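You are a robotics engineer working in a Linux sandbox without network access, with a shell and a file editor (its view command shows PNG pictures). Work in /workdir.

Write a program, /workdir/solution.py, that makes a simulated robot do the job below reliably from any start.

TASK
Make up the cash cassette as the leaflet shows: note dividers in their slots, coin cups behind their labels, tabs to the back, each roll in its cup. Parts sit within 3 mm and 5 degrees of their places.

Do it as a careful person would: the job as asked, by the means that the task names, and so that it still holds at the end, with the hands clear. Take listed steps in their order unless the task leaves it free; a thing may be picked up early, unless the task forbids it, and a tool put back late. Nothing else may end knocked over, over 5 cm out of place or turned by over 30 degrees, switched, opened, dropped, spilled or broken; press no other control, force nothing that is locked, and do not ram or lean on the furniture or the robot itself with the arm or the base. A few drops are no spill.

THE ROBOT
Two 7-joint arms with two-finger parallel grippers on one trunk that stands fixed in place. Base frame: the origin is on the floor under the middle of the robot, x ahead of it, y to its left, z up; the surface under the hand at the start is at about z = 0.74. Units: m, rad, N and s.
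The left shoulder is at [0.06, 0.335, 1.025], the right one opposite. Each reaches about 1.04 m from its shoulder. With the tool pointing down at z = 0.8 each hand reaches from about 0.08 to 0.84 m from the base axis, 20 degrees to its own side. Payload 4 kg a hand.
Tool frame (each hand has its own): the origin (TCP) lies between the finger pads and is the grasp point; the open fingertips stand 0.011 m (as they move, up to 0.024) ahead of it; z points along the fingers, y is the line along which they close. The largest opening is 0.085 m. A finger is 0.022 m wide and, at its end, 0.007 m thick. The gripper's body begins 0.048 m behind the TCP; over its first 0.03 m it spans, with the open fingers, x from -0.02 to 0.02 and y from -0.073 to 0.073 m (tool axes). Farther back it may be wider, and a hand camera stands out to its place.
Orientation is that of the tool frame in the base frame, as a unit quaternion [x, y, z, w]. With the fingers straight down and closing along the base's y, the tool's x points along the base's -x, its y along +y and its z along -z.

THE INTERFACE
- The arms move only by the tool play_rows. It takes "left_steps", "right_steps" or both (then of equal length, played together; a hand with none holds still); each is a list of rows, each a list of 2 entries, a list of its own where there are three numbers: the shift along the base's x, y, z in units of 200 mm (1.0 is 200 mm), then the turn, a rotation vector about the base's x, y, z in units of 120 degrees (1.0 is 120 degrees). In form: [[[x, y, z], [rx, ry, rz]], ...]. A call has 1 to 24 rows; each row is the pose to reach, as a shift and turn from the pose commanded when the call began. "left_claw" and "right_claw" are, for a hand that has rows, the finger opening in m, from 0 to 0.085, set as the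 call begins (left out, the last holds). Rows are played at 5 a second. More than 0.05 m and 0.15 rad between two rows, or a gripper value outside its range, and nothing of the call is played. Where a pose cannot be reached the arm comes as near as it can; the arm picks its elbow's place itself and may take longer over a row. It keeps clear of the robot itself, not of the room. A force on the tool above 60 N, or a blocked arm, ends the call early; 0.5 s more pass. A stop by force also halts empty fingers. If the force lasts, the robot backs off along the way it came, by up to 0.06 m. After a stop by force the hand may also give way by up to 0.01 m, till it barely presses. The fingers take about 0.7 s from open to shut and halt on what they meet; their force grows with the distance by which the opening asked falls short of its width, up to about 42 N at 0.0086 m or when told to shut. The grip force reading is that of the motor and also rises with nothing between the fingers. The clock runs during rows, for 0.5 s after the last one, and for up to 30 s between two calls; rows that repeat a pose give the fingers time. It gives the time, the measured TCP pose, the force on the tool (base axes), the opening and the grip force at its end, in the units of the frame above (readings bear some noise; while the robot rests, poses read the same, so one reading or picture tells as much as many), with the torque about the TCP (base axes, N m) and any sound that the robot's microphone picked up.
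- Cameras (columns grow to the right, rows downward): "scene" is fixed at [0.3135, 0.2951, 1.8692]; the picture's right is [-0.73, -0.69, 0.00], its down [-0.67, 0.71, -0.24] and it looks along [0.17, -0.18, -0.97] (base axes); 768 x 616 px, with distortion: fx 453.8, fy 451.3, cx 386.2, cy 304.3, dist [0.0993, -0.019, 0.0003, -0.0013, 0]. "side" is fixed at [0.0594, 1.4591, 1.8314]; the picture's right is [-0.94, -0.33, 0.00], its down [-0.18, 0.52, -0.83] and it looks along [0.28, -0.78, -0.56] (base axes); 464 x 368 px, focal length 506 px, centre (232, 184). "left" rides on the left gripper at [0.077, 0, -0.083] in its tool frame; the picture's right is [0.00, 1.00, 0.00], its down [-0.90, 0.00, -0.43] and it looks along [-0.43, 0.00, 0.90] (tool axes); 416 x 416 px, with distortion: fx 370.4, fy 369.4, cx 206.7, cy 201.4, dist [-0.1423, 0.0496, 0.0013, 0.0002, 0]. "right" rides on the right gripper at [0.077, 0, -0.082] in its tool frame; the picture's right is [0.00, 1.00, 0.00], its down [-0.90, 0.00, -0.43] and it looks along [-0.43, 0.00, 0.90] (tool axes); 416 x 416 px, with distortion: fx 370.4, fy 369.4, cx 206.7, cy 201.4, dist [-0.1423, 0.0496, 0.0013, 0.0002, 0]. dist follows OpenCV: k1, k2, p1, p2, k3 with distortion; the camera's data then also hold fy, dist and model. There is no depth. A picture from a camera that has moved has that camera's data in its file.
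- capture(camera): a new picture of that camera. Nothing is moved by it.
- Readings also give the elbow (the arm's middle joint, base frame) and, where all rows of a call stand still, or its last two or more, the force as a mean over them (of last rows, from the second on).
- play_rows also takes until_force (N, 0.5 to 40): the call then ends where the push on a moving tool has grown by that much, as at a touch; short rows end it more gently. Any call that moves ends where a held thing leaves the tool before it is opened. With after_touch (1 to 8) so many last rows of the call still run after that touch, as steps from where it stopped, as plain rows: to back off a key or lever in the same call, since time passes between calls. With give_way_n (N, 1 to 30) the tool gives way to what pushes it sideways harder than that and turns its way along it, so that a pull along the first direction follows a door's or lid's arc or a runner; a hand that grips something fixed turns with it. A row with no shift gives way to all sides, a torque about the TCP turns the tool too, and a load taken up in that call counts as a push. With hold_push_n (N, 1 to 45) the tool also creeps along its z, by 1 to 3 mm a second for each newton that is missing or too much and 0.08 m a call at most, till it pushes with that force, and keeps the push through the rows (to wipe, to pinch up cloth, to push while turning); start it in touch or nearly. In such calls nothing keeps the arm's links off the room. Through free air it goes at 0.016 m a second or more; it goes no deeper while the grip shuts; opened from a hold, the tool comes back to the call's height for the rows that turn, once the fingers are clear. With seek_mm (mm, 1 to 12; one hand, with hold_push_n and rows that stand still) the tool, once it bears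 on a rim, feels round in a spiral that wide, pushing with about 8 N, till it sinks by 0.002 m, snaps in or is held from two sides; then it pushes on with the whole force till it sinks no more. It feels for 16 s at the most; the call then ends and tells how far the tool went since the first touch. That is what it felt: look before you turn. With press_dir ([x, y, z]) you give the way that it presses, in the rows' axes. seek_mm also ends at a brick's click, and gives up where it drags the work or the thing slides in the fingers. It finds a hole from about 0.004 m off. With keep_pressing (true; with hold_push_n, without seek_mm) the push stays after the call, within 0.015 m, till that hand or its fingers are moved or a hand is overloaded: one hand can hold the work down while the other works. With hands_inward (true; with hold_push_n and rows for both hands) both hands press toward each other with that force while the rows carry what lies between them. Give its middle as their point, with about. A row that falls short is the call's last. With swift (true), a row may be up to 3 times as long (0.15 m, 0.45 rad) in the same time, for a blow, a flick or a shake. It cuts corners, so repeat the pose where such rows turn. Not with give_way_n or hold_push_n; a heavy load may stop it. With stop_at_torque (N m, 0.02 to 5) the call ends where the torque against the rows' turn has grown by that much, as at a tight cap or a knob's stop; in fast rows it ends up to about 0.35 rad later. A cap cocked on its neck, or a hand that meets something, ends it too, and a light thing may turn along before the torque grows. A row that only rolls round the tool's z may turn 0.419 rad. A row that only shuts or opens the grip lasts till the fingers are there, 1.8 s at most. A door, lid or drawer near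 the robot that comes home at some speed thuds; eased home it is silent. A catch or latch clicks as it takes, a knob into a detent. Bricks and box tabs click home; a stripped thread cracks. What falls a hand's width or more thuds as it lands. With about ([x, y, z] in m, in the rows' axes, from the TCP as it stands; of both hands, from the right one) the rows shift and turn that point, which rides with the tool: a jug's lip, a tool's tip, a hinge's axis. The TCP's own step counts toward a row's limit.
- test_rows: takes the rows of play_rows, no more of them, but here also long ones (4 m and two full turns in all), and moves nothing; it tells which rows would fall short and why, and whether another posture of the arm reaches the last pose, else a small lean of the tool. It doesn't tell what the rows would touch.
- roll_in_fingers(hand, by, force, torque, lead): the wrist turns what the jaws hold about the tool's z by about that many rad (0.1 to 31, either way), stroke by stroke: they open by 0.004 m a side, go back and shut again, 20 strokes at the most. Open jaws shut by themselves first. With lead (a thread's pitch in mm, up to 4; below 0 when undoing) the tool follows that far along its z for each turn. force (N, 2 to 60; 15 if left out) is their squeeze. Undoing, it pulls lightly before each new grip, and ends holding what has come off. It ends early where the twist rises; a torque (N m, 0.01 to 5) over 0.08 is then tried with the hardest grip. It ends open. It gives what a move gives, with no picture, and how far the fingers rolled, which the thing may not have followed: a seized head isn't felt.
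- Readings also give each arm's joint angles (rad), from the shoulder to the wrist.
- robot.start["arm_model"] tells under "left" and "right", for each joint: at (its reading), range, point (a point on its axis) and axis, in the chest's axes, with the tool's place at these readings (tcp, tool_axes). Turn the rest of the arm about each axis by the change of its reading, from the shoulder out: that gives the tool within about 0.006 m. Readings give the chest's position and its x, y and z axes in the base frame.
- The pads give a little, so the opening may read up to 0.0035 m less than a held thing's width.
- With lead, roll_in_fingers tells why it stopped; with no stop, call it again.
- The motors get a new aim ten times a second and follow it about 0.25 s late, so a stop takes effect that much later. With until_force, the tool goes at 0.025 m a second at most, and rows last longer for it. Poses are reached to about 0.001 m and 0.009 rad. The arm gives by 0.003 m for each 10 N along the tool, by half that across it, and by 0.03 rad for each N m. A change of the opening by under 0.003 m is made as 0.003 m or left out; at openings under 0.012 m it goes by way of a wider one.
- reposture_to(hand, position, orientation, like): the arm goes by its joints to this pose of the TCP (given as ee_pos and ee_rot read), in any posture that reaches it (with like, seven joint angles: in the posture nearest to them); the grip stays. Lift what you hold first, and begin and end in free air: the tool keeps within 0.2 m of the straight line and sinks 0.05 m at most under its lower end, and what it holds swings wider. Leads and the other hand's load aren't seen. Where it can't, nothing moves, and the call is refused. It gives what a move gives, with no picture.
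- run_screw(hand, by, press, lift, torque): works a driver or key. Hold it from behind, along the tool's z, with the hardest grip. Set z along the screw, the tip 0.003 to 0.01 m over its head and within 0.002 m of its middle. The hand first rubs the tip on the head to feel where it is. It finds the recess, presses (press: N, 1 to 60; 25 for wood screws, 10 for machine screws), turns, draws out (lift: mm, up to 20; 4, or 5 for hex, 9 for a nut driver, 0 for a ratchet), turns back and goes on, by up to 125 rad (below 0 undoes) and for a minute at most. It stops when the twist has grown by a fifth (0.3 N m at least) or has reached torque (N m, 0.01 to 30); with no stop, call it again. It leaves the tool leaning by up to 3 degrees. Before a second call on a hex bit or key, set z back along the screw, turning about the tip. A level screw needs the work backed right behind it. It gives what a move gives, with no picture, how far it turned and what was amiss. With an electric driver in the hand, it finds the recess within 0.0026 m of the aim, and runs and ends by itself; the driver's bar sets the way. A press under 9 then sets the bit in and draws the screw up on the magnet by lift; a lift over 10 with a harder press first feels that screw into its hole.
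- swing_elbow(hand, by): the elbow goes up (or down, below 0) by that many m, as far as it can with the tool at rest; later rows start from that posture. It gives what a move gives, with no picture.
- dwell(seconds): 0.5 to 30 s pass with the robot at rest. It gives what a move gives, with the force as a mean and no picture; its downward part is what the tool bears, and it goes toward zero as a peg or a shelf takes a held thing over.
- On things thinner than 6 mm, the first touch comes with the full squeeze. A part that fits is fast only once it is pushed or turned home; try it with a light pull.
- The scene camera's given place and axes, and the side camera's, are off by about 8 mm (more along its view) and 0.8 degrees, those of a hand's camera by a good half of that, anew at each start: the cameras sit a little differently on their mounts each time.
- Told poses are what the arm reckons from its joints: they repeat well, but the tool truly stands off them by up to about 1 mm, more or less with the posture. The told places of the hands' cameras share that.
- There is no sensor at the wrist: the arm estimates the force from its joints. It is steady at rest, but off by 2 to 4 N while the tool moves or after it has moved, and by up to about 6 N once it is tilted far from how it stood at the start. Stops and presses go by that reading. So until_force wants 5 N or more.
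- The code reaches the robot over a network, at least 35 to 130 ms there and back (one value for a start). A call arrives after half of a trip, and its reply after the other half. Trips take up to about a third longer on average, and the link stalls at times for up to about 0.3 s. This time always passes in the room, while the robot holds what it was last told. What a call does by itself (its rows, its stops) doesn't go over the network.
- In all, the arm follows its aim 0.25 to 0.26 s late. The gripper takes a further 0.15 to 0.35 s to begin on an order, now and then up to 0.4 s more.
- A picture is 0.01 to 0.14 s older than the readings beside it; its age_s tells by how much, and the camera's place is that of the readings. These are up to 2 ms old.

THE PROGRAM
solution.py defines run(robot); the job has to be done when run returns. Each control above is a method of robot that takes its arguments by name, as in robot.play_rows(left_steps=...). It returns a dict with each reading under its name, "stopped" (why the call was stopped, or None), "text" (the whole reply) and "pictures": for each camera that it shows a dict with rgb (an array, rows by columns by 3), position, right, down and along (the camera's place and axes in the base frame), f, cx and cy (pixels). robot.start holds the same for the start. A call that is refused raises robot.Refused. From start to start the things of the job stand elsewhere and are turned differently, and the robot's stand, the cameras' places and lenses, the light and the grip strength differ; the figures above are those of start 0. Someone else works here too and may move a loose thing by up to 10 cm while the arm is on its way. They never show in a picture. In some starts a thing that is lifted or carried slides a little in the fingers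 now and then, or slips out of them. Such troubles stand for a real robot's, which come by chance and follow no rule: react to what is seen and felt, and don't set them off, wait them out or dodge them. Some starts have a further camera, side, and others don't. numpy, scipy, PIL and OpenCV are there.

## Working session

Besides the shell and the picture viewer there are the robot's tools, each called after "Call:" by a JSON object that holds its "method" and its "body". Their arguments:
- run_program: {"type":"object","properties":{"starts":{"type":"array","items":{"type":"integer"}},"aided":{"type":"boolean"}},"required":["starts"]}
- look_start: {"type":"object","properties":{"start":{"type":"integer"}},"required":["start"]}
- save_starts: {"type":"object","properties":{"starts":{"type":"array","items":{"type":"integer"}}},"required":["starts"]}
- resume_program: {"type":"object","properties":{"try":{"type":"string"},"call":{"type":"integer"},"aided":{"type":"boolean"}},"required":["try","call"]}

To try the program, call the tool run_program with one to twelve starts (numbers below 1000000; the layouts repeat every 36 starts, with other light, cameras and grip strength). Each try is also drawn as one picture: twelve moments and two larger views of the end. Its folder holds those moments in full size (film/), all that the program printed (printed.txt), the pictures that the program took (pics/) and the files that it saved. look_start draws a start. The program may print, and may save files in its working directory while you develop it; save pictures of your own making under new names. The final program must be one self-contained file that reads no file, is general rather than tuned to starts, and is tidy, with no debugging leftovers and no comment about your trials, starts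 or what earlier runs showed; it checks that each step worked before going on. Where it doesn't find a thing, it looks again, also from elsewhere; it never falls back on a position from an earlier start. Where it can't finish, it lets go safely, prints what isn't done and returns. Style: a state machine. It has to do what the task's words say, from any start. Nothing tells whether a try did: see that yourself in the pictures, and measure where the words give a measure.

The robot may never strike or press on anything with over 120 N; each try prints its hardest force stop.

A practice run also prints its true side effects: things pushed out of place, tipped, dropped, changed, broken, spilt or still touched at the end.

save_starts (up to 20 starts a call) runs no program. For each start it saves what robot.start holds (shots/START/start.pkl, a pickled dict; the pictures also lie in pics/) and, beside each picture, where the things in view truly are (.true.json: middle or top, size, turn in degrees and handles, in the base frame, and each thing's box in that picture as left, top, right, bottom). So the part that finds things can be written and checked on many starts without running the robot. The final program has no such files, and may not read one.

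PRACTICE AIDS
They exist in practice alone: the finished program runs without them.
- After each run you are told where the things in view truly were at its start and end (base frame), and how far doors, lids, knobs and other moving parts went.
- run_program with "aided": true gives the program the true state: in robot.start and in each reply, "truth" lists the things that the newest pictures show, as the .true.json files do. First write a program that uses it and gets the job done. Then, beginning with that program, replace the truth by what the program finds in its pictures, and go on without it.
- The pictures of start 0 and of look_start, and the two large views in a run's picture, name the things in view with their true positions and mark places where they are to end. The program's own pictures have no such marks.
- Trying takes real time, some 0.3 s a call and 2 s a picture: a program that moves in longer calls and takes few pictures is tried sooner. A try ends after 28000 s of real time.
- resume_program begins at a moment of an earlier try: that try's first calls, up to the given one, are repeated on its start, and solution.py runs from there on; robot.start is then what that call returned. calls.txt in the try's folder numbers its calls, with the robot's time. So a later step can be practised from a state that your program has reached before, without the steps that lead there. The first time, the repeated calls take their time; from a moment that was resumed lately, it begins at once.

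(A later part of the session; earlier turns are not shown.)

Call:
{"method": "run_program", "body": {"starts": [284,310,311,312,315,318,319,321,322,323], "aided": true}}

```text
start 284: the program ran to its end; ended at 2119 s after 847 calls; force stops 0; side effects: none; picture: runs/027_start284/film.png
truly, at the start (base frame, m): note divider middle [0.695, -0.344, 0.769], turned -82.0 degrees; note divider middle [0.727, -0.34, 0.769], turned -82.0 degrees; note divider middle [0.758, -0.335, 0.769], turned -82.0 degrees; one cent cup middle [0.616, 0.25, 0.767], turned -83.0 degrees; two cent cup middle [0.479, 0.423, 0.767], turned -114.0 degrees; five cent cup middle [0.491, 0.316, 0.767], turned -88.0 degrees; ten cent cup middle [0.467, 0.19, 0.767], turned -93.0 degrees; twenty cent cup middle [0.7, 0.323, 0.767], turned -78.0 degrees; fifty cent cup middle [0.689, 0.423, 0.767], turned -66.0 degrees; one euro cup middle [0.485, 0.252, 0.767], turned -89.0 degrees; two euro cup middle [0.604, 0.183, 0.767], turned -94.0 degrees; one cent roll middle [0.481, -0.394, 0.758], turned -90.0 degrees; two cent roll middle [0.593, -0.442, 0.76], turned -90.0 degrees; five cent roll middle [0.593, -0.293, 0.761], turned -90.0 degrees; ten cent roll middle [0.481, -0.343, 0.76], turned -90.0 degrees; twenty cent roll middle [0.593, -0.393, 0.761], turned -90.0 degrees
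truly, at the end (base frame, m): note divider middle [0.647, -0.138, 0.771], turned -180.0 degrees; note divider middle [0.647, -0.05, 0.771], turned 0.0 degrees; note divider middle [0.646, 0.038, 0.771], turned 0.0 degrees; one cent cup middle [0.508, 0.104, 0.774], turned -90.0 degrees; two cent cup middle [0.507, 0.06, 0.774], turned -90.0 degrees; five cent cup middle [0.508, 0.017, 0.774], turned -90.0 degrees; ten cent cup middle [0.508, -0.028, 0.774], turned -90.0 degrees; twenty cent cup middle [0.508, -0.072, 0.774], turned -90.0 degrees; fifty cent cup middle [0.508, -0.116, 0.774], turned -90.0 degrees; one euro cup middle [0.508, -0.16, 0.774], turned -90.0 degrees; two euro cup middle [0.508, -0.204, 0.774], turned -90.0 degrees; one cent roll middle [0.507, 0.104, 0.759], turned 89.0 degrees; two cent roll middle [0.507, 0.06, 0.761], turned -90.0 degrees; five cent roll middle [0.507, 0.016, 0.762], turned -91.0 degrees; ten cent roll middle [0.507, -0.028, 0.761], turned -90.0 degrees; twenty cent roll middle [0.507, -0.072, 0.762], turned -89.0 degrees
The cassette is made up.
t2119 rightD:dH; middleD:dnH; leftD:d; 1ctcup:d.; 2ctcup:d; 5ctcup:d; 20ctcup:d; 50ctcup:gdH; 1eurocup:dH; 2eurocup:d; 1ctroll:d; 2ctroll:d; 5ctroll:d; 10ctroll:d; 20ctroll:d; 1euroroll:d

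start 310: the program ran to its end; ended at 2042 s after 801 calls; force stops 0; side effects: none; picture: runs/027_start310/film.png
truly, at the start (base frame, m): note divider middle [0.883, -0.264, 0.769], turned -90.0 degrees; note divider middle [0.915, -0.264, 0.769], turned -90.0 degrees; note divider middle [0.947, -0.264, 0.769], turned -90.0 degrees; one cent cup middle [0.768, 0.351, 0.767], turned -96.0 degrees; two cent cup middle [0.557, 0.511, 0.767], turned -96.0 degrees; five cent cup middle [0.596, 0.436, 0.767], turned -84.0 degrees; ten cent cup middle [0.571, 0.282, 0.767], turned -103.0 degrees; twenty cent cup middle [0.794, 0.421, 0.767], turned -89.0 degrees; fifty cent cup middle [0.689, 0.535, 0.767], turned -118.0 degrees; one euro cup middle [0.578, 0.371, 0.767], turned -89.0 degrees; two euro cup middle [0.719, 0.282, 0.767], turned -97.0 degrees; one cent roll middle [0.577, -0.327, 0.758], turned -82.0 degrees; two cent roll middle [0.694, -0.36, 0.76], turned -82.0 degrees; five cent roll middle [0.675, -0.212, 0.761], turned -82.0 degrees; ten cent roll middle [0.57, -0.276, 0.76], turned -82.0 degrees; twenty cent roll middle [0.688, -0.311, 0.761], turned -82.0 degrees
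truly, at the end (base frame, m): note divider middle [0.747, -0.038, 0.771], turned -180.0 degrees; note divider middle [0.746, 0.05, 0.771], turned 0.0 degrees; note divider middle [0.746, 0.138, 0.771], turned 0.0 degrees; one cent cup middle [0.609, 0.205, 0.774], turned -90.0 degrees; two cent cup middle [0.608, 0.16, 0.774], turned -90.0 degrees; five cent cup middle [0.609, 0.116, 0.774], turned -90.0 degrees; ten cent cup middle [0.608, 0.072, 0.774], turned -90.0 degrees; twenty cent cup middle [0.607, 0.028, 0.774], turned -90.0 degrees; fifty cent cup middle [0.608, -0.016, 0.774], turned -90.0 degrees; one euro cup middle [0.608, -0.06, 0.774], turned -90.0 degrees; two euro cup middle [0.609, -0.103, 0.774], turned -90.0 degrees; one cent roll middle [0.608, 0.207, 0.759], turned -90.0 degrees; two cent roll middle [0.608, 0.158, 0.761], turned -90.0 degrees; five cent roll middle [0.609, 0.118, 0.762], turned -90.0 degrees; ten cent roll middle [0.608, 0.072, 0.761], turned -90.0 degrees; twenty cent roll middle [0.606, 0.028, 0.762], turned -89.0 degrees
The cassette is made up.
t2042 rightD:pd; middleD:dH; leftD:dH; 1ctcup:dg; 2ctcup:d; 10ctcup:d; 50ctcup:dH; 1eurocup:d; 2eurocup:d; 1ctroll:d.m; 20ctroll:d; 50ctroll:d; 1euroroll:m; 2euroroll:d.m

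start 311: the program ran to its end; ended at 2126 s after 838 calls; force stops 0; side effects: none; picture: runs/027_start311/film.png
truly, at the start (base frame, m): note divider middle [0.821, -0.348, 0.769], turned -79.0 degrees; note divider middle [0.852, -0.341, 0.769], turned -79.0 degrees; note divider middle [0.883, -0.335, 0.769], turned -79.0 degrees; one cent cup middle [0.728, 0.298, 0.767], turned -86.0 degrees; two cent cup middle [0.585, 0.474, 0.767], turned 62.0 degrees; five cent cup middle [0.596, 0.364, 0.767], turned -88.0 degrees; ten cent cup middle [0.593, 0.24, 0.767], turned -87.0 degrees; twenty cent cup middle [0.836, 0.373, 0.767], turned -91.0 degrees; fifty cent cup middle [0.729, 0.46, 0.767], turned -78.0 degrees; one euro cup middle [0.585, 0.302, 0.767], turned -89.0 degrees; two euro cup middle [0.73, 0.232, 0.767], turned -93.0 degrees; one cent roll middle [0.563, -0.372, 0.758], turned -88.0 degrees; two cent roll middle [0.677, -0.417, 0.76], turned -88.0 degrees; five cent roll middle [0.671, -0.267, 0.761], turned -88.0 degrees; ten cent roll middle [0.561, -0.321, 0.76], turned -88.0 degrees; twenty cent roll middle [0.675, -0.367, 0.761], turned -88.0 degrees
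truly, at the end (base frame, m): note divider middle [0.747, -0.088, 0.771], turned -180.0 degrees; note divider middle [0.746, 0.001, 0.771], turned 0.0 degrees; note divider middle [0.746, 0.088, 0.771], turned 0.0 degrees; one cent cup middle [0.608, 0.154, 0.774], turned -90.0 degrees; two cent cup middle [0.607, 0.11, 0.774], turned -90.0 degrees; five cent cup middle [0.607, 0.066, 0.774], turned -90.0 degrees; ten cent cup middle [0.607, 0.022, 0.774], turned -90.0 degrees; twenty cent cup middle [0.608, -0.022, 0.774], turned -90.0 degrees; fifty cent cup middle [0.607, -0.066, 0.774], turned -90.0 degrees; one euro cup middle [0.608, -0.11, 0.774], turned -90.0 degrees; two euro cup middle [0.608, -0.154, 0.774], turned -90.0 degrees; one cent roll middle [0.608, 0.154, 0.759], turned -90.0 degrees; two cent roll middle [0.608, 0.111, 0.761], turned -89.0 degrees; five cent roll middle [0.608, 0.066, 0.762], turned -91.0 degrees; ten cent roll middle [0.608, 0.022, 0.761], turned -90.0 degrees; twenty cent roll middle [0.607, -0.022, 0.762], turned -90.0 degrees
The cassette is made up.
t2126 rightD:pdH.; leftD:d; 1ctcup:d; 2ctcup:d; 20ctcup:d; 50ctcup:d; 2eurocup:dnnnnn; 1ctroll:d; 2ctroll:d; 20ctroll:d; 50ctroll:d; 1euroroll:d

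start 312: the program ran to its end; ended at 2055 s after 839 calls; force stops 0; side effects: none; picture: runs/027_start312/film.png
truly, at the start (base frame, m): note divider middle [0.783, -0.302, 0.769], turned -129.0 degrees; note divider middle [0.808, -0.321, 0.769], turned -129.0 degrees; note divider middle [0.833, -0.341, 0.769], turned -129.0 degrees; one cent cup middle [0.63, 0.302, 0.767], turned -87.0 degrees; two cent cup middle [0.492, 0.466, 0.767], turned -75.0 degrees; five cent cup middle [0.475, 0.387, 0.767], turned -91.0 degrees; ten cent cup middle [0.46, 0.231, 0.767], turned -86.0 degrees; twenty cent cup middle [0.681, 0.372, 0.767], turned -79.0 degrees; fifty cent cup middle [0.626, 0.44, 0.767], turned -87.0 degrees; one euro cup middle [0.473, 0.315, 0.767], turned -88.0 degrees; two euro cup middle [0.646, 0.232, 0.767], turned -90.0 degrees; one cent roll middle [0.479, -0.358, 0.758], turned -84.0 degrees; two cent roll middle [0.596, -0.395, 0.76], turned -84.0 degrees; five cent roll middle [0.581, -0.246, 0.761], turned -84.0 degrees; ten cent roll middle [0.474, -0.307, 0.76], turned -84.0 degrees; twenty cent roll middle [0.591, -0.346, 0.761], turned -84.0 degrees
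truly, at the end (base frame, m): note divider middle [0.647, -0.088, 0.771], turned 0.0 degrees; note divider middle [0.647, 0.0, 0.771], turned 0.0 degrees; note divider middle [0.646, 0.088, 0.771], turned -180.0 degrees; one cent cup middle [0.508, 0.154, 0.774], turned -90.0 degrees; two cent cup middle [0.509, 0.11, 0.774], turned -90.0 degrees; five cent cup middle [0.508, 0.066, 0.774], turned -90.0 degrees; ten cent cup middle [0.508, 0.022, 0.774], turned -90.0 degrees; twenty cent cup middle [0.508, -0.022, 0.774], turned -90.0 degrees; fifty cent cup middle [0.509, -0.066, 0.774], turned -90.0 degrees; one euro cup middle [0.508, -0.109, 0.774], turned -90.0 degrees; two euro cup middle [0.509, -0.153, 0.774], turned -90.0 degrees; one cent roll middle [0.508, 0.153, 0.759], turned -90.0 degrees; two cent roll middle [0.508, 0.11, 0.761], turned -89.0 degrees; five cent roll middle [0.508, 0.067, 0.762], turned -90.0 degrees; ten cent roll middle [0.508, 0.022, 0.761], turned -89.0 degrees; twenty cent roll middle [0.509, -0.022, 0.762], turned -90.0 degrees
The cassette is made up.
t2055 rightD:dH; middleD:dH; 1ctcup:d; 2ctcup:d; 5ctcup:d; 20ctcup:d; 50ctcup:d; 1eurocup:d; 2eurocup:d; 1ctroll:d; 2ctroll:d; 5ctroll:d; 10ctroll:d; 20ctroll:d; 50ctroll:d; 1euroroll:dm

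start 315: the program ran to its end; ended at 2247 s after 817 calls; force stops 0; side effects: none; picture: runs/027_start315/film.png
truly, at the start (base frame, m): note divider middle [0.705, -0.308, 0.769], turned -57.0 degrees; note divider middle [0.731, -0.291, 0.769], turned -57.0 degrees; note divider middle [0.758, -0.273, 0.769], turned -57.0 degrees; one cent cup middle [0.652, 0.305, 0.767], turned -95.0 degrees; two cent cup middle [0.464, 0.465, 0.767], turned 102.0 degrees; five cent cup middle [0.483, 0.386, 0.767], turned -83.0 degrees; ten cent cup middle [0.467, 0.22, 0.767], turned -95.0 degrees; twenty cent cup middle [0.616, 0.382, 0.767], turned -87.0 degrees; fifty cent cup middle [0.645, 0.486, 0.767], turned -99.0 degrees; one euro cup middle [0.481, 0.3, 0.767], turned -94.0 degrees; two euro cup middle [0.609, 0.22, 0.767], turned -92.0 degrees; one cent roll middle [0.472, -0.37, 0.758], turned -87.0 degrees; two cent roll middle [0.586, -0.412, 0.76], turned -87.0 degrees; five cent roll middle [0.579, -0.263, 0.761], turned -87.0 degrees; ten cent roll middle [0.469, -0.318, 0.76], turned -87.0 degrees; twenty cent roll middle [0.584, -0.363, 0.761], turned -87.0 degrees
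truly, at the end (base frame, m): note divider middle [0.646, -0.088, 0.771], turned 0.0 degrees; note divider middle [0.646, 0.0, 0.771], turned -180.0 degrees; note divider middle [0.646, 0.088, 0.771], turned 0.0 degrees; one cent cup middle [0.507, 0.154, 0.774], turned -90.0 degrees; two cent cup middle [0.508, 0.11, 0.774], turned -90.0 degrees; five cent cup middle [0.508, 0.066, 0.774], turned -90.0 degrees; ten cent cup middle [0.508, 0.023, 0.774], turned -90.0 degrees; twenty cent cup middle [0.508, -0.021, 0.774], turned -90.0 degrees; fifty cent cup middle [0.509, -0.066, 0.774], turned -90.0 degrees; one euro cup middle [0.508, -0.11, 0.774], turned -90.0 degrees; two euro cup middle [0.508, -0.154, 0.774], turned -90.0 degrees; one cent roll middle [0.508, 0.154, 0.759], turned -90.0 degrees; two cent roll middle [0.507, 0.11, 0.761], turned -89.0 degrees; five cent roll middle [0.508, 0.065, 0.762], turned -89.0 degrees; ten cent roll middle [0.508, 0.023, 0.761], turned -90.0 degrees; twenty cent roll middle [0.507, -0.021, 0.762], turned -91.0 degrees
The cassette is made up.
t2247 rightD:d; middleD:ddH; 1ctcup:d; 2ctcup:dgg; 5ctcup:d; 10ctcup:d; 20ctcup:d.; 1ctroll:d; 2ctroll:d; 10ctroll:d; 20ctroll:d; 50ctroll:d

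start 318: the program ran to its end; ended at 2157 s after 808 calls; force stops 0; side effects: none; picture: runs/027_start318/film.png
truly, at the start (base frame, m): note divider middle [0.832, -0.397, 0.769], turned -97.0 degrees; note divider middle [0.864, -0.4, 0.769], turned -97.0 degrees; note divider middle [0.896, -0.404, 0.769], turned -97.0 degrees; one cent cup middle [0.751, 0.246, 0.767], turned -86.0 degrees; two cent cup middle [0.554, 0.412, 0.767], turned -94.0 degrees; five cent cup middle [0.591, 0.343, 0.767], turned -92.0 degrees; ten cent cup middle [0.57, 0.188, 0.767], turned -96.0 degrees; twenty cent cup middle [0.776, 0.314, 0.767], turned -93.0 degrees; fifty cent cup middle [0.692, 0.444, 0.767], turned -109.0 degrees; one euro cup middle [0.602, 0.269, 0.767], turned -80.0 degrees; two euro cup middle [0.744, 0.181, 0.767], turned -90.0 degrees; one cent roll middle [0.563, -0.43, 0.758], turned -98.0 degrees; two cent roll middle [0.667, -0.494, 0.76], turned -98.0 degrees; five cent roll middle [0.688, -0.346, 0.761], turned -98.0 degrees; ten cent roll middle [0.57, -0.38, 0.76], turned -98.0 degrees; twenty cent roll middle [0.674, -0.445, 0.761], turned -98.0 degrees
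truly, at the end (base frame, m): note divider middle [0.747, -0.138, 0.771], turned -180.0 degrees; note divider middle [0.747, -0.05, 0.771], turned -180.0 degrees; note divider middle [0.747, 0.038, 0.771], turned -180.0 degrees; one cent cup middle [0.608, 0.104, 0.774], turned -90.0 degrees; two cent cup middle [0.608, 0.06, 0.774], turned -90.0 degrees; five cent cup middle [0.608, 0.016, 0.774], turned -90.0 degrees; ten cent cup middle [0.608, -0.028, 0.774], turned -90.0 degrees; twenty cent cup middle [0.608, -0.072, 0.774], turned -90.0 degrees; fifty cent cup middle [0.609, -0.116, 0.774], turned -90.0 degrees; one euro cup middle [0.608, -0.16, 0.774], turned -90.0 degrees; two euro cup middle [0.608, -0.204, 0.774], turned -90.0 degrees; one cent roll middle [0.608, 0.104, 0.759], turned -90.0 degrees; two cent roll middle [0.609, 0.06, 0.761], turned -89.0 degrees; five cent roll middle [0.608, 0.018, 0.762], turned -90.0 degrees; ten cent roll middle [0.607, -0.028, 0.761], turned -90.0 degrees; twenty cent roll middle [0.608, -0.072, 0.762], turned -89.0 degrees
The cassette is made up.
t2157 rightD:p; middleD:dH; leftD:dH; 1ctcup:d; 5ctcup:d; 10ctcup:dNNNNNNn; 20ctcup:NNNNNNd.; 50ctcup:d.; 1eurocup:d; 2eurocup:d; 2ctroll:d; 50ctroll:d; 1euroroll:d

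start 319: the program ran to its end; ended at 1973 s after 795 calls; force stops 0; side effects: none; picture: runs/027_start319/film.png
truly, at the start (base frame, m): note divider middle [0.75, -0.377, 0.769], turned -105.0 degrees; note divider middle [0.781, -0.385, 0.769], turned -105.0 degrees; note divider middle [0.812, -0.394, 0.769], turned -105.0 degrees; one cent cup middle [0.709, 0.242, 0.767], turned -90.0 degrees; two cent cup middle [0.525, 0.419, 0.767], turned 45.0 degrees; five cent cup middle [0.561, 0.328, 0.767], turned -90.0 degrees; ten cent cup middle [0.52, 0.179, 0.767], turned -85.0 degrees; twenty cent cup middle [0.732, 0.314, 0.767], turned -90.0 degrees; fifty cent cup middle [0.701, 0.421, 0.767], turned -105.0 degrees; one euro cup middle [0.542, 0.253, 0.767], turned -85.0 degrees; two euro cup middle [0.669, 0.177, 0.767], turned -92.0 degrees; one cent roll middle [0.53, -0.421, 0.758], turned -88.0 degrees; two cent roll middle [0.644, -0.465, 0.76], turned -88.0 degrees; five cent roll middle [0.638, -0.315, 0.761], turned -88.0 degrees; ten cent roll middle [0.528, -0.369, 0.76], turned -88.0 degrees; twenty cent roll middle [0.642, -0.415, 0.761], turned -88.0 degrees
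truly, at the end (base frame, m): note divider middle [0.697, -0.137, 0.771], turned -180.0 degrees; note divider middle [0.696, -0.05, 0.771], turned 180.0 degrees; note divider middle [0.696, 0.038, 0.771], turned -180.0 degrees; one cent cup middle [0.559, 0.104, 0.774], turned -90.0 degrees; two cent cup middle [0.559, 0.06, 0.774], turned -90.0 degrees; five cent cup middle [0.559, 0.016, 0.774], turned -90.0 degrees; ten cent cup middle [0.558, -0.028, 0.774], turned -90.0 degrees; twenty cent cup middle [0.559, -0.071, 0.774], turned -90.0 degrees; fifty cent cup middle [0.558, -0.116, 0.774], turned -89.0 degrees; one euro cup middle [0.558, -0.16, 0.774], turned -90.0 degrees; two euro cup middle [0.558, -0.204, 0.774], turned -90.0 degrees; one cent roll middle [0.558, 0.105, 0.759], turned -91.0 degrees; two cent roll middle [0.558, 0.06, 0.761], turned -90.0 degrees; five cent roll middle [0.558, 0.016, 0.762], turned -90.0 degrees; ten cent roll middle [0.557, -0.028, 0.761], turned -90.0 degrees; twenty cent roll middle [0.558, -0.07, 0.762], turned -90.0 degrees
The cassette is made up.
t1973 middleD:dnH; leftD:pdH; 1ctcup:d; 2ctcup:d; 5ctcup:d; 20ctcup:d; 50ctcup:gd; 1eurocup:d; 2eurocup:d; 5ctroll:d; 10ctroll:d; 20ctroll:d.m; 1euroroll:d

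start 321: the program ran to its end; ended at 1535 s after 680 calls; force stops 0; side effects: none; picture: runs/027_start321/film.png
truly, at the start (base frame, m): note divider middle [0.636, -0.314, 0.769], turned -79.0 degrees; note divider middle [0.667, -0.308, 0.769], turned -79.0 degrees; note divider middle [0.698, -0.302, 0.769], turned -79.0 degrees; one cent cup middle [0.585, 0.302, 0.767], turned -87.0 degrees; two cent cup middle [0.441, 0.484, 0.767], turned -92.0 degrees; five cent cup middle [0.427, 0.401, 0.767], turned -74.0 degrees; ten cent cup middle [0.41, 0.225, 0.767], turned -88.0 degrees; twenty cent cup middle [0.617, 0.364, 0.767], turned -87.0 degrees; fifty cent cup middle [0.579, 0.486, 0.767], turned -90.0 degrees; one euro cup middle [0.451, 0.288, 0.767], turned -91.0 degrees; two euro cup middle [0.598, 0.232, 0.767], turned -102.0 degrees; one cent roll middle [0.412, -0.331, 0.758], turned -90.0 degrees; two cent roll middle [0.524, -0.38, 0.76], turned -90.0 degrees; five cent roll middle [0.525, -0.231, 0.761], turned -90.0 degrees; ten cent roll middle [0.413, -0.279, 0.76], turned -90.0 degrees; twenty cent roll middle [0.524, -0.331, 0.761], turned -90.0 degrees
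truly, at the end (base frame, m): note divider middle [0.597, -0.087, 0.771], turned -180.0 degrees; note divider middle [0.596, 0.001, 0.771], turned -180.0 degrees; note divider middle [0.596, 0.088, 0.771], turned 180.0 degrees; one cent cup middle [0.458, 0.154, 0.774], turned -90.0 degrees; two cent cup middle [0.458, 0.11, 0.774], turned -90.0 degrees; five cent cup middle [0.458, 0.066, 0.774], turned -90.0 degrees; ten cent cup middle [0.458, 0.022, 0.774], turned -90.0 degrees; twenty cent cup middle [0.458, -0.022, 0.774], turned -90.0 degrees; fifty cent cup middle [0.459, -0.065, 0.774], turned -90.0 degrees; one euro cup middle [0.458, -0.109, 0.774], turned -90.0 degrees; two euro cup middle [0.457, -0.153, 0.774], turned -90.0 degrees; one cent roll middle [0.458, 0.154, 0.759], turned -90.0 degrees; two cent roll middle [0.458, 0.111, 0.761], turned -90.0 degrees; five cent roll middle [0.457, 0.066, 0.762], turned -90.0 degrees; ten cent roll middle [0.458, 0.021, 0.761], turned -89.0 degrees; twenty cent roll middle [0.458, -0.022, 0.762], turned -90.0 degrees
The cassette is made up.
t1535 middleD:d; 1ctcup:d; 5ctcup:d; 20ctcup:dH; 2ctroll:d; 5ctroll:d; 10ctroll:d; 1euroroll:d; 2euroroll:m

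start 322: the program ran to its end; ended at 1948 s after 816 calls; force stops 0; side effects: none; picture: runs/027_start322/film.png
truly, at the start (base frame, m): note divider middle [0.758, -0.284, 0.769], turned -108.0 degrees; note divider middle [0.789, -0.294, 0.769], turned -108.0 degrees; note divider middle [0.819, -0.304, 0.769], turned -108.0 degrees; one cent cup middle [0.726, 0.355, 0.767], turned -93.0 degrees; two cent cup middle [0.549, 0.495, 0.767], turned 99.0 degrees; five cent cup middle [0.545, 0.424, 0.767], turned -87.0 degrees; ten cent cup middle [0.544, 0.276, 0.767], turned -97.0 degrees; twenty cent cup middle [0.713, 0.428, 0.767], turned -85.0 degrees; fifty cent cup middle [0.692, 0.518, 0.767], turned -106.0 degrees; one euro cup middle [0.534, 0.351, 0.767], turned -75.0 degrees; two euro cup middle [0.707, 0.279, 0.767], turned -95.0 degrees; one cent roll middle [0.524, -0.323, 0.758], turned -90.0 degrees; two cent roll middle [0.636, -0.37, 0.76], turned -90.0 degrees; five cent roll middle [0.635, -0.221, 0.761], turned -90.0 degrees; ten cent roll middle [0.523, -0.271, 0.76], turned -90.0 degrees; twenty cent roll middle [0.636, -0.321, 0.761], turned -90.0 degrees
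truly, at the end (base frame, m): note divider middle [0.697, -0.038, 0.771], turned -180.0 degrees; note divider middle [0.696, 0.051, 0.771], turned -180.0 degrees; note divider middle [0.696, 0.138, 0.771], turned 0.0 degrees; one cent cup middle [0.558, 0.204, 0.774], turned -90.0 degrees; two cent cup middle [0.558, 0.16, 0.774], turned -90.0 degrees; five cent cup middle [0.558, 0.116, 0.774], turned -90.0 degrees; ten cent cup middle [0.558, 0.072, 0.774], turned -90.0 degrees; twenty cent cup middle [0.559, 0.028, 0.774], turned -90.0 degrees; fifty cent cup middle [0.559, -0.016, 0.774], turned -90.0 degrees; one euro cup middle [0.558, -0.059, 0.774], turned -90.0 degrees; two euro cup middle [0.558, -0.104, 0.774], turned -90.0 degrees; one cent roll middle [0.557, 0.205, 0.759], turned -90.0 degrees; two cent roll middle [0.558, 0.16, 0.761], turned -90.0 degrees; five cent roll middle [0.558, 0.115, 0.762], turned -88.0 degrees; ten cent roll middle [0.558, 0.071, 0.761], turned -90.0 degrees; twenty cent roll middle [0.557, 0.028, 0.762], turned -90.0 degrees
The cassette is made up.
t1948 leftD:dbbbbbldH; 1ctcup:dH; 5ctcup:d; 20ctcup:d; 50ctcup:d; 1eurocup:d; 2ctroll:d; 50ctroll:d.m; 1euroroll:d

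start 323: the program ran to its end; ended at 1500 s after 662 calls; force stops 0; side effects: none; picture: runs/027_start323/film.png
truly, at the start (base frame, m): note divider middle [0.813, -0.35, 0.769], turned -116.0 degrees; note divider middle [0.842, -0.364, 0.769], turned -116.0 degrees; note divider middle [0.87, -0.378, 0.769], turned -116.0 degrees; one cent cup middle [0.735, 0.248, 0.767], turned -82.0 degrees; two cent cup middle [0.585, 0.432, 0.767], turned -85.0 degrees; five cent cup middle [0.584, 0.344, 0.767], turned -86.0 degrees; ten cent cup middle [0.568, 0.168, 0.767], turned -93.0 degrees; twenty cent cup middle [0.743, 0.329, 0.767], turned -84.0 degrees; fifty cent cup middle [0.743, 0.415, 0.767], turned -71.0 degrees; one euro cup middle [0.587, 0.244, 0.767], turned -94.0 degrees; two euro cup middle [0.76, 0.183, 0.767], turned -93.0 degrees; one cent roll middle [0.565, -0.417, 0.758], turned -99.0 degrees; two cent roll middle [0.668, -0.482, 0.76], turned -99.0 degrees; five cent roll middle [0.691, -0.335, 0.761], turned -99.0 degrees; ten cent roll middle [0.573, -0.366, 0.76], turned -99.0 degrees; twenty cent roll middle [0.675, -0.434, 0.761], turned -99.0 degrees
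truly, at the end (base frame, m): note divider middle [0.747, -0.138, 0.771], turned -180.0 degrees; note divider middle [0.747, -0.05, 0.771], turned -180.0 degrees; note divider middle [0.747, 0.039, 0.771], turned 0.0 degrees; one cent cup middle [0.608, 0.105, 0.774], turned -90.0 degrees; two cent cup middle [0.608, 0.06, 0.774], turned -90.0 degrees; five cent cup middle [0.608, 0.016, 0.774], turned -90.0 degrees; ten cent cup middle [0.607, -0.028, 0.774], turned -90.0 degrees; twenty cent cup middle [0.608, -0.072, 0.774], turned -90.0 degrees; fifty cent cup middle [0.608, -0.115, 0.774], turned -90.0 degrees; one euro cup middle [0.608, -0.16, 0.774], turned -90.0 degrees; two euro cup middle [0.608, -0.203, 0.774], turned -90.0 degrees; one cent roll middle [0.609, 0.103, 0.759], turned -89.0 degrees; two cent roll middle [0.609, 0.06, 0.761], turned -91.0 degrees; five cent roll middle [0.608, 0.017, 0.762], turned -89.0 degrees; ten cent roll middle [0.608, -0.028, 0.761], turned -90.0 degrees; twenty cent roll middle [0.608, -0.074, 0.762], turned -90.0 degrees
The cassette is made up.
t1500 leftD:pdH; 1ctcup:d; 2ctcup:d; 5ctcup:d; 1ctroll:d; 2ctroll:d; 5ctroll:d; 50ctroll:d
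```

```bash
cd /workdir && ls && ls dev && cat dev/build.sh && wc -l src/* && diff -r src dev/src_026 && ls -d */ | head -30
```

```text
dev
log.txt
pics
runs
shots
solution.py
src
start0
view
ba.py
base.py
body.py
build.sh
cal.pkl
cal.py
cal2.pkl
ck.py
col.py
dbg.py
det.py
drop.py
dropc.py
dropd.py
e.py
ed.py
eg.py
fs.py
geo.py
geo2.py
hook.py
lay.pkl
lay.py
leaf.py
lg
lib.py
mg.py
mkres.py
mont.py
noplan.py
orth2.py
ortho.py
reg.py
res.py
rs.py
rv.py
sim.py
sim2.py
src_015
src_017
src_020
src_026
t.py
t2.py
tri.py
why.py
x.py
#!/bin/bash
cd /workdir; cat src/[0-9]*.py > solution.py
if [ "$1" != final ]; then python3 - "$1" <<'PY'
import sys
h=open('/workdir/dev/hook.py').read()
open('/workdir/solution.py','a').write(h.replace('#EXTRA',open(sys.argv[1]).read() if sys.argv[1] else ''))
PY
fi
python3 -c "import runpy; runpy.run_path('/workdir/solution.py')" && wc -l solution.py
   137 src/10_geometry.py
   162 src/20_shapes.py
   415 src/30_vision.py
   156 src/40_arm.py
   284 src/50_things.py
   293 src/60_scene.py
   368 src/70_planning.py
   476 src/80_job.py
  2291 total
dev/
pics/
runs/
shots/
src/
start0/
view/
```

```bash
cd /workdir && cat dev/lg && cat dev/hook.py && cat dev/dropc.py && ls runs | tail -30
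```

```text
#!/bin/bash
# usage: lg run from to
cat /workdir/runs/$1/log.txt | sed 's/  */ /g; s/\[ /[/g; s/ \]/]/g; s/stopped in row//; s/the force on the tool changed.*/force/; s/the held thing left.*/LEFT THE TOOL/; s/ cpu0\.[0-9]//' | cut -c1-${W:-150} | grep -v -E "find>PLAN|grasp>CARRY|align>LOWER|fingers [1-9]|^ [0-9a-z ]* (cup|roll|divider) err|${X:-anchor}" | awk -v a="$2" -v b="$3" '$0~a{p=1} p&&b!=""&&$0~b{exit} p{print}'


# ================= development hooks
import pickle as _pk, time as _time, traceback as _tb
np.set_printoptions(suppress=True,precision=1,linewidth=200)
_log=open('log.txt','w',buffering=1); _N={'view':0,'call':0,'job':None,'truth':None}
def LOG(*a): print(*a,file=_log)
_NAMES=dict(zip(COINS,['one cent','two cent','five cent','ten cent','twenty cent','fifty cent','one euro','two euro']))
def _six(p): return untwist(p)/[MM,MM,MM,DEG,DEG,DEG]
def _truths(thing):
    n='note divider' if isinstance(thing,Divider) else _NAMES[thing.name.rsplit(' ',1)[0]]+' '+thing.name.rsplit(' ',1)[1]
    return [t for t in _N['truth'] or [] if t['name']==n] or [t for t in _N.get('last',{}).values() if t['name']==n]
def _vs_truth(thing,pose):
    T=_N['truth']
    if not T or pose is None: return ''
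    n='note divider' if isinstance(thing,Divider) else _NAMES[thing.name.rsplit(' ',1)[0]]+' '+thing.name.rsplit(' ',1)[1]
    c=carry(pose,thing.shape.bounds.mean(0)); T=[t for t in T if t['name']==n]
    if not T: return ''
    t=min(T,key=lambda t:np.linalg.norm(c-t['centre']))
    return 'err%s yaw%.0f tilt%s'%((c-t['centre'])/MM,wrap(heading(pose)/DEG-t['yaw']-90*(n[0]!='n'),thing.turns*10),t['tilt'])
class _Robot:
    def __init__(s,r): s._r=r; s.start=r.start; s.Refused=r.Refused
    def __getattr__(s,n):
        f=getattr(s._r,n)
        def g(**k):
            _N['call']+=1
            try: o=f(**k)
            except s.Refused as e: LOG('   REFUSED',n,e); raise
            if o.get('truth'): _N['truth']=o['truth']; _N.setdefault('last',{}).update({t['name']:t for t in o['truth']})
            if n=='capture': _N['pic']=o['pictures'][k['camera']]
            elif o.get('stopped') or 'reach' in o['text'] or 'sound' in o['text'].lower() or 'heard' in o['text'].lower():
                LOG('   #%d'%_N['call'],'STOP',o.get('stopped'),'|',' '.join(l for l in o['text'].split('\n') if not l.startswith(('left_','right_','chest','time_s')))[:300])
            if n=='reposture_to': LOG('   reposture',k['hand'])
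            return o
        return g
def _wrap(cls,name,after):
    f=getattr(cls,name)
    def g(self,*a,**k):
        r=f(self,*a,**k); after(self,r,*a,**k); return r
    setattr(cls,name,g)
def _a_look(arm,v):
    _N['view']+=1; v.n=_N['view']; p=dict(_N['pic'],position=v.told[:3,3].copy()); rgb=p.pop('rgb')
    cv2.imwrite('v%03d.jpg'%v.n,np.asarray(rgb)[...,::-1],[cv2.IMWRITE_JPEG_QUALITY,97,cv2.IMWRITE_JPEG_SAMPLING_FACTOR,cv2.IMWRITE_JPEG_SAMPLING_FACTOR_444])
    _N.setdefault('views',{})[v.n]=dict(pic=p,tool=arm.pose,opening=arm.opening,arm=arm.name,truth=_N['truth'],call=_N['call'])
_wrap(Arm,'look',_a_look)
def _a_feel(arm,r,*goals,**k):
    if not r: LOG('   feel stop: off',(arm.pose[:3,3]-goals[-1][:3,3])/MM,'F',arm.read('contact_force'),'w %.1f'%(arm.opening/MM))
_wrap(Arm,'feel',_a_feel)
_wrap(Arm,'set_fingers',lambda arm,r,o:LOG('   fingers %.0f: w %.1f f %.0f F'%(o/MM,arm.opening/MM,arm.read('grip_force')),arm.read('contact_force')))
def _a_fit(t,fit,views,poses,span,others,guesses=1,play=0.):
    J=_N['job']; pose=poses[0]
    if J.thing is t and not t.missing and _N['state'] not in ('hunt','inspect'):
        LOG('   fit v%d q%.2f s%.2f tint%.2f d'%(views[0].n,fit.quality,fit.share,t.tint(views,fit.pose)),_six(inverse(pose)@fit.pose),_vs_truth(t,fit.pose))
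        _N.setdefault('fits',[]).append(dict(views=[(v.n,v.told,v.covers) for v in views],name=t.name,start=pose,pose=fit.pose,span=span,play=play,q=fit.quality,state=_N['state'],seat=t.seat,cassette=J.scene.cassette,grasp=J.plan and J.plan.grasp.pose,poses={x.name:x.pose for x in J.scene.things},rack=J.scene.rack))
_wrap(Thing,'fit',_a_fit)
_wrap(Scene,'_sight_cassette',lambda s,f,v,*a:LOG('   %s v%d q%.2f'%('anchor' if f.quality>.55 else 'WEAK CASSETTE',v[0].n,f.quality),_six(inverse(s.middle)@f.pose)))
_wrap(Scene,'follow_rack',lambda s,r,v:LOG('   rack v%d'%v.n,[d.missing for d in s.racked][:1],None if s.rack is None else _six(s.rack)[[0,1,5]],[_vs_truth(d,d.pose) for d in s.racked][:1]))
_wrap(Scene,'update',lambda s,r,v,things:any(t.missing for t in things) and LOG('   update v%d missing'%v.n,[t.name for t in things if t.missing]))
def _a_cal(J,r,arm):
    LOG('   cal',arm.name,None if r[0] is None else _six(r[0])[[0,1,5]],_six(arm.mount.error),np.round(arm.mount.white*100),r[1])
_wrap(Job,'calibrate_camera',_a_cal)
def _gs(p):
    g=p.grasp; return '%s w%.0f tip%s z%s'%(p.arm.name[0],g.width/MM,np.rint(carry(g.pose,(0,0,tip_reach(g.width)))/MM).astype(int),np.round(g.pose[:3,2],1))
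def _snap(s): return dict(poses={x.name:x.pose for x in s.things},flags={x.name:(x.missing,x.stray,x.seated) for x in s.things},racked=[x.name for x in s.racked],rack=s.rack,cassette=s.cassette,middle=s.middle,mat=list(s.mat),leaflet=s.leaflet)
_survey0=Scene.survey
def _survey(s,V,w):
    d=dict(name=w.name,views=[v.n for v in V],before=_snap(s)); r=_survey0(s,V,w); d['after']=_snap(s); _N.setdefault('drops',[]).append(d)
    for t in r:
        if t is w or d['before']['flags'][t.name]!=d['after']['flags'][t.name]:
            LOG('   survey v%d'%V[0].n,t.name,'MISSING' if t.missing else ('seated' if t.seated else 'stray %s up%s'%(np.rint(carry(inverse(s.cassette),t.middle(t.pose))/MM),t.pose[2,:3]))+' q%.2f '%refine(V,t.shape,t.pose,FREE*1e-3,s.parts(t),(2,)).quality+_vs_truth(t,t.pose).split(' yaw')[0])
    return r
Scene.survey=_survey
def _state(name):
    f=getattr(Job,name)
    def g(J):
        t=_time.process_time(); c=_N['call']; _N['state']=name[3:]
        r=f(J); x=''
        if name=='on_choose' and r in(State.FIND,State.HUNT): LOG('%s try %d #%d t%.0f'%(J.thing.name.upper(),J.thing.tries,c,J.arm.readings['time_s']))
        if J.thing: _N.setdefault('story',{}).setdefault(J.thing.name,[]).append(name[3:]+'>'+r.name)
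        if name=='on_plan' and r is State.GRASP:
            x=_gs(J.plan)+(' => '+_gs(J.plan.relay) if J.plan.relay else '')+' cost%.1f'%J.plan.cost
        if name=='on_set_up' and J.scene: x='\n      '.join(['']+[t.name+' '+_vs_truth(t,t.pose) for t in J.scene.things if _vs_truth(t,t.pose)])
        if name=='on_set_up' and J.scene: _N['setup']=_snap(J.scene); LOG('   leaflet',J.scene.leaflet[0] is LEAFLET,_six(inverse(J.scene.middle)@J.scene.leaflet[1]@turn(y=-LEAFLET_LEAN))[[0,1,5]])
        if name=='on_drag': x='stroke%s %s'%(J.drag.stroke/MM,'bear' if J.drag.bearing else 'push')
        if name=='on_check' and J.thing.pose is not None: x='off %.1f mm %.1f deg'%tuple(np.array(J.thing.off_seat())/(MM,DEG))
        if name in('on_lower','on_carry'): x='F%s w%.1f'%(J.arm.read('contact_force'),J.arm.opening/MM)+(' TWISTED %s'%J.arm.read('joint angles') if J.arm.is_twisted() else '')
        if name not in('on_choose','on_release'): LOG(' %s>%s #%d cpu%.1f'%(name[3:],r.name,_N['call'],_time.process_time()-t),x)
        if name=='on_choose' and J.thing and STOP_AT and J.thing.name==STOP_AT: return State.RETURN_RACK
        return r
    setattr(Job,name,g)
for _n in [n for n in dir(Job) if n.startswith('on_')]: _state(_n)
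STOP_AT=None
_CODE={'carry>SET_DOWN':'d','align>SET_DOWN':'a','lower>SET_DOWN':'l','hand_over>SET_DOWN':'X','hand_over>CARRY':'H','grasp>CHOOSE':'g','plan>CHOOSE':'N','check>HUNT':'c','lower>ALIGN':'b','pull_rack>CHOOSE':'p','pull_rack>PLAN':'P','find>HUNT':'F','hunt>CHOOSE':'.','drag>CHOOSE':'n','drag>CHECK':'m','align>SEEK_CASSETTE':'S','check>SEEK_CASSETTE':'s'}
#EXTRA
def run(robot):
    J=None
    try:
        J=_N['job']=Job(_Robot(robot)); J.run()
    except Exception:
        LOG(_tb.format_exc()); print(_tb.format_exc()[-400:])
    if J and J.scene: print('t%.0f'%J.arm.readings['time_s'],'; '.join(n.replace(' note divider','D').replace(' ','')+':'+w for n,e in _N.get('story',{}).items() for w in [''.join(_CODE.get(k,'') for k in e)] if w))
    _pk.dump(dict(setup=_N.get('setup'),drops=_N.get('drops'),views=_N.get('views'),fits=_N.get('fits'),cassette=J.scene and J.scene.cassette,mounts={n:(a.mount.error,a.mount.white) for n,a in J.arms.items()}),open('data.pkl','wb'))
_rng=None
P_DROP={Divider:.5,Cup:.85,Roll:.6}
_move0=Arm.move
def _move(arm,*goals,**k):
    global _rng
    J=_N['job']
    if not k.get('swift') or J.thing.stray: return _move0(arm,*goals,**k)
    if _rng is None: _rng=np.random.default_rng(int(np.asarray(J.robot.start['pictures']['left']['rgb']).sum()))
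    if _rng.random()>P_DROP[type(J.thing)]: return _move0(arm,*goals,**k)
    poses=[]
    for a,b in zip((arm.pose,)+goals,goals):
        if not near(a,b,.1*MM,.001): poses+=arm.leg(a,b,STEADY,.25)+[b]
    poses+=poses[-1:]*3; n=int(_rng.integers(0,len(poses)-3))
    for i in range(0,n,24):
        if not arm._play(poses[i:min(i+24,n)],arm.pose,swift=True): return False
    arm._play(poses[n:n+3],arm.pose,claw=min(J.plan.grasp.width+.003,.085),swift=True)
    _move0(arm,raised(arm.pose,.05),claw=J.plan.grasp.opening); arm.set_fingers(0); LOG('   DROP')
    return False
Arm.move=_move
021_start121
022_start114
023_start114
024_start114
025_start266
025_start267
025_start268
025_start269
025_start270
025_start272
025_start273
025_start277
026_start266
026_start278
026_start280
026_start281
026_start284
026_start289
026_start297
026_start307
027_start284
027_start310
027_start311
027_start312
027_start315
027_start318
027_start319
027_start321
027_start322
027_start323
```

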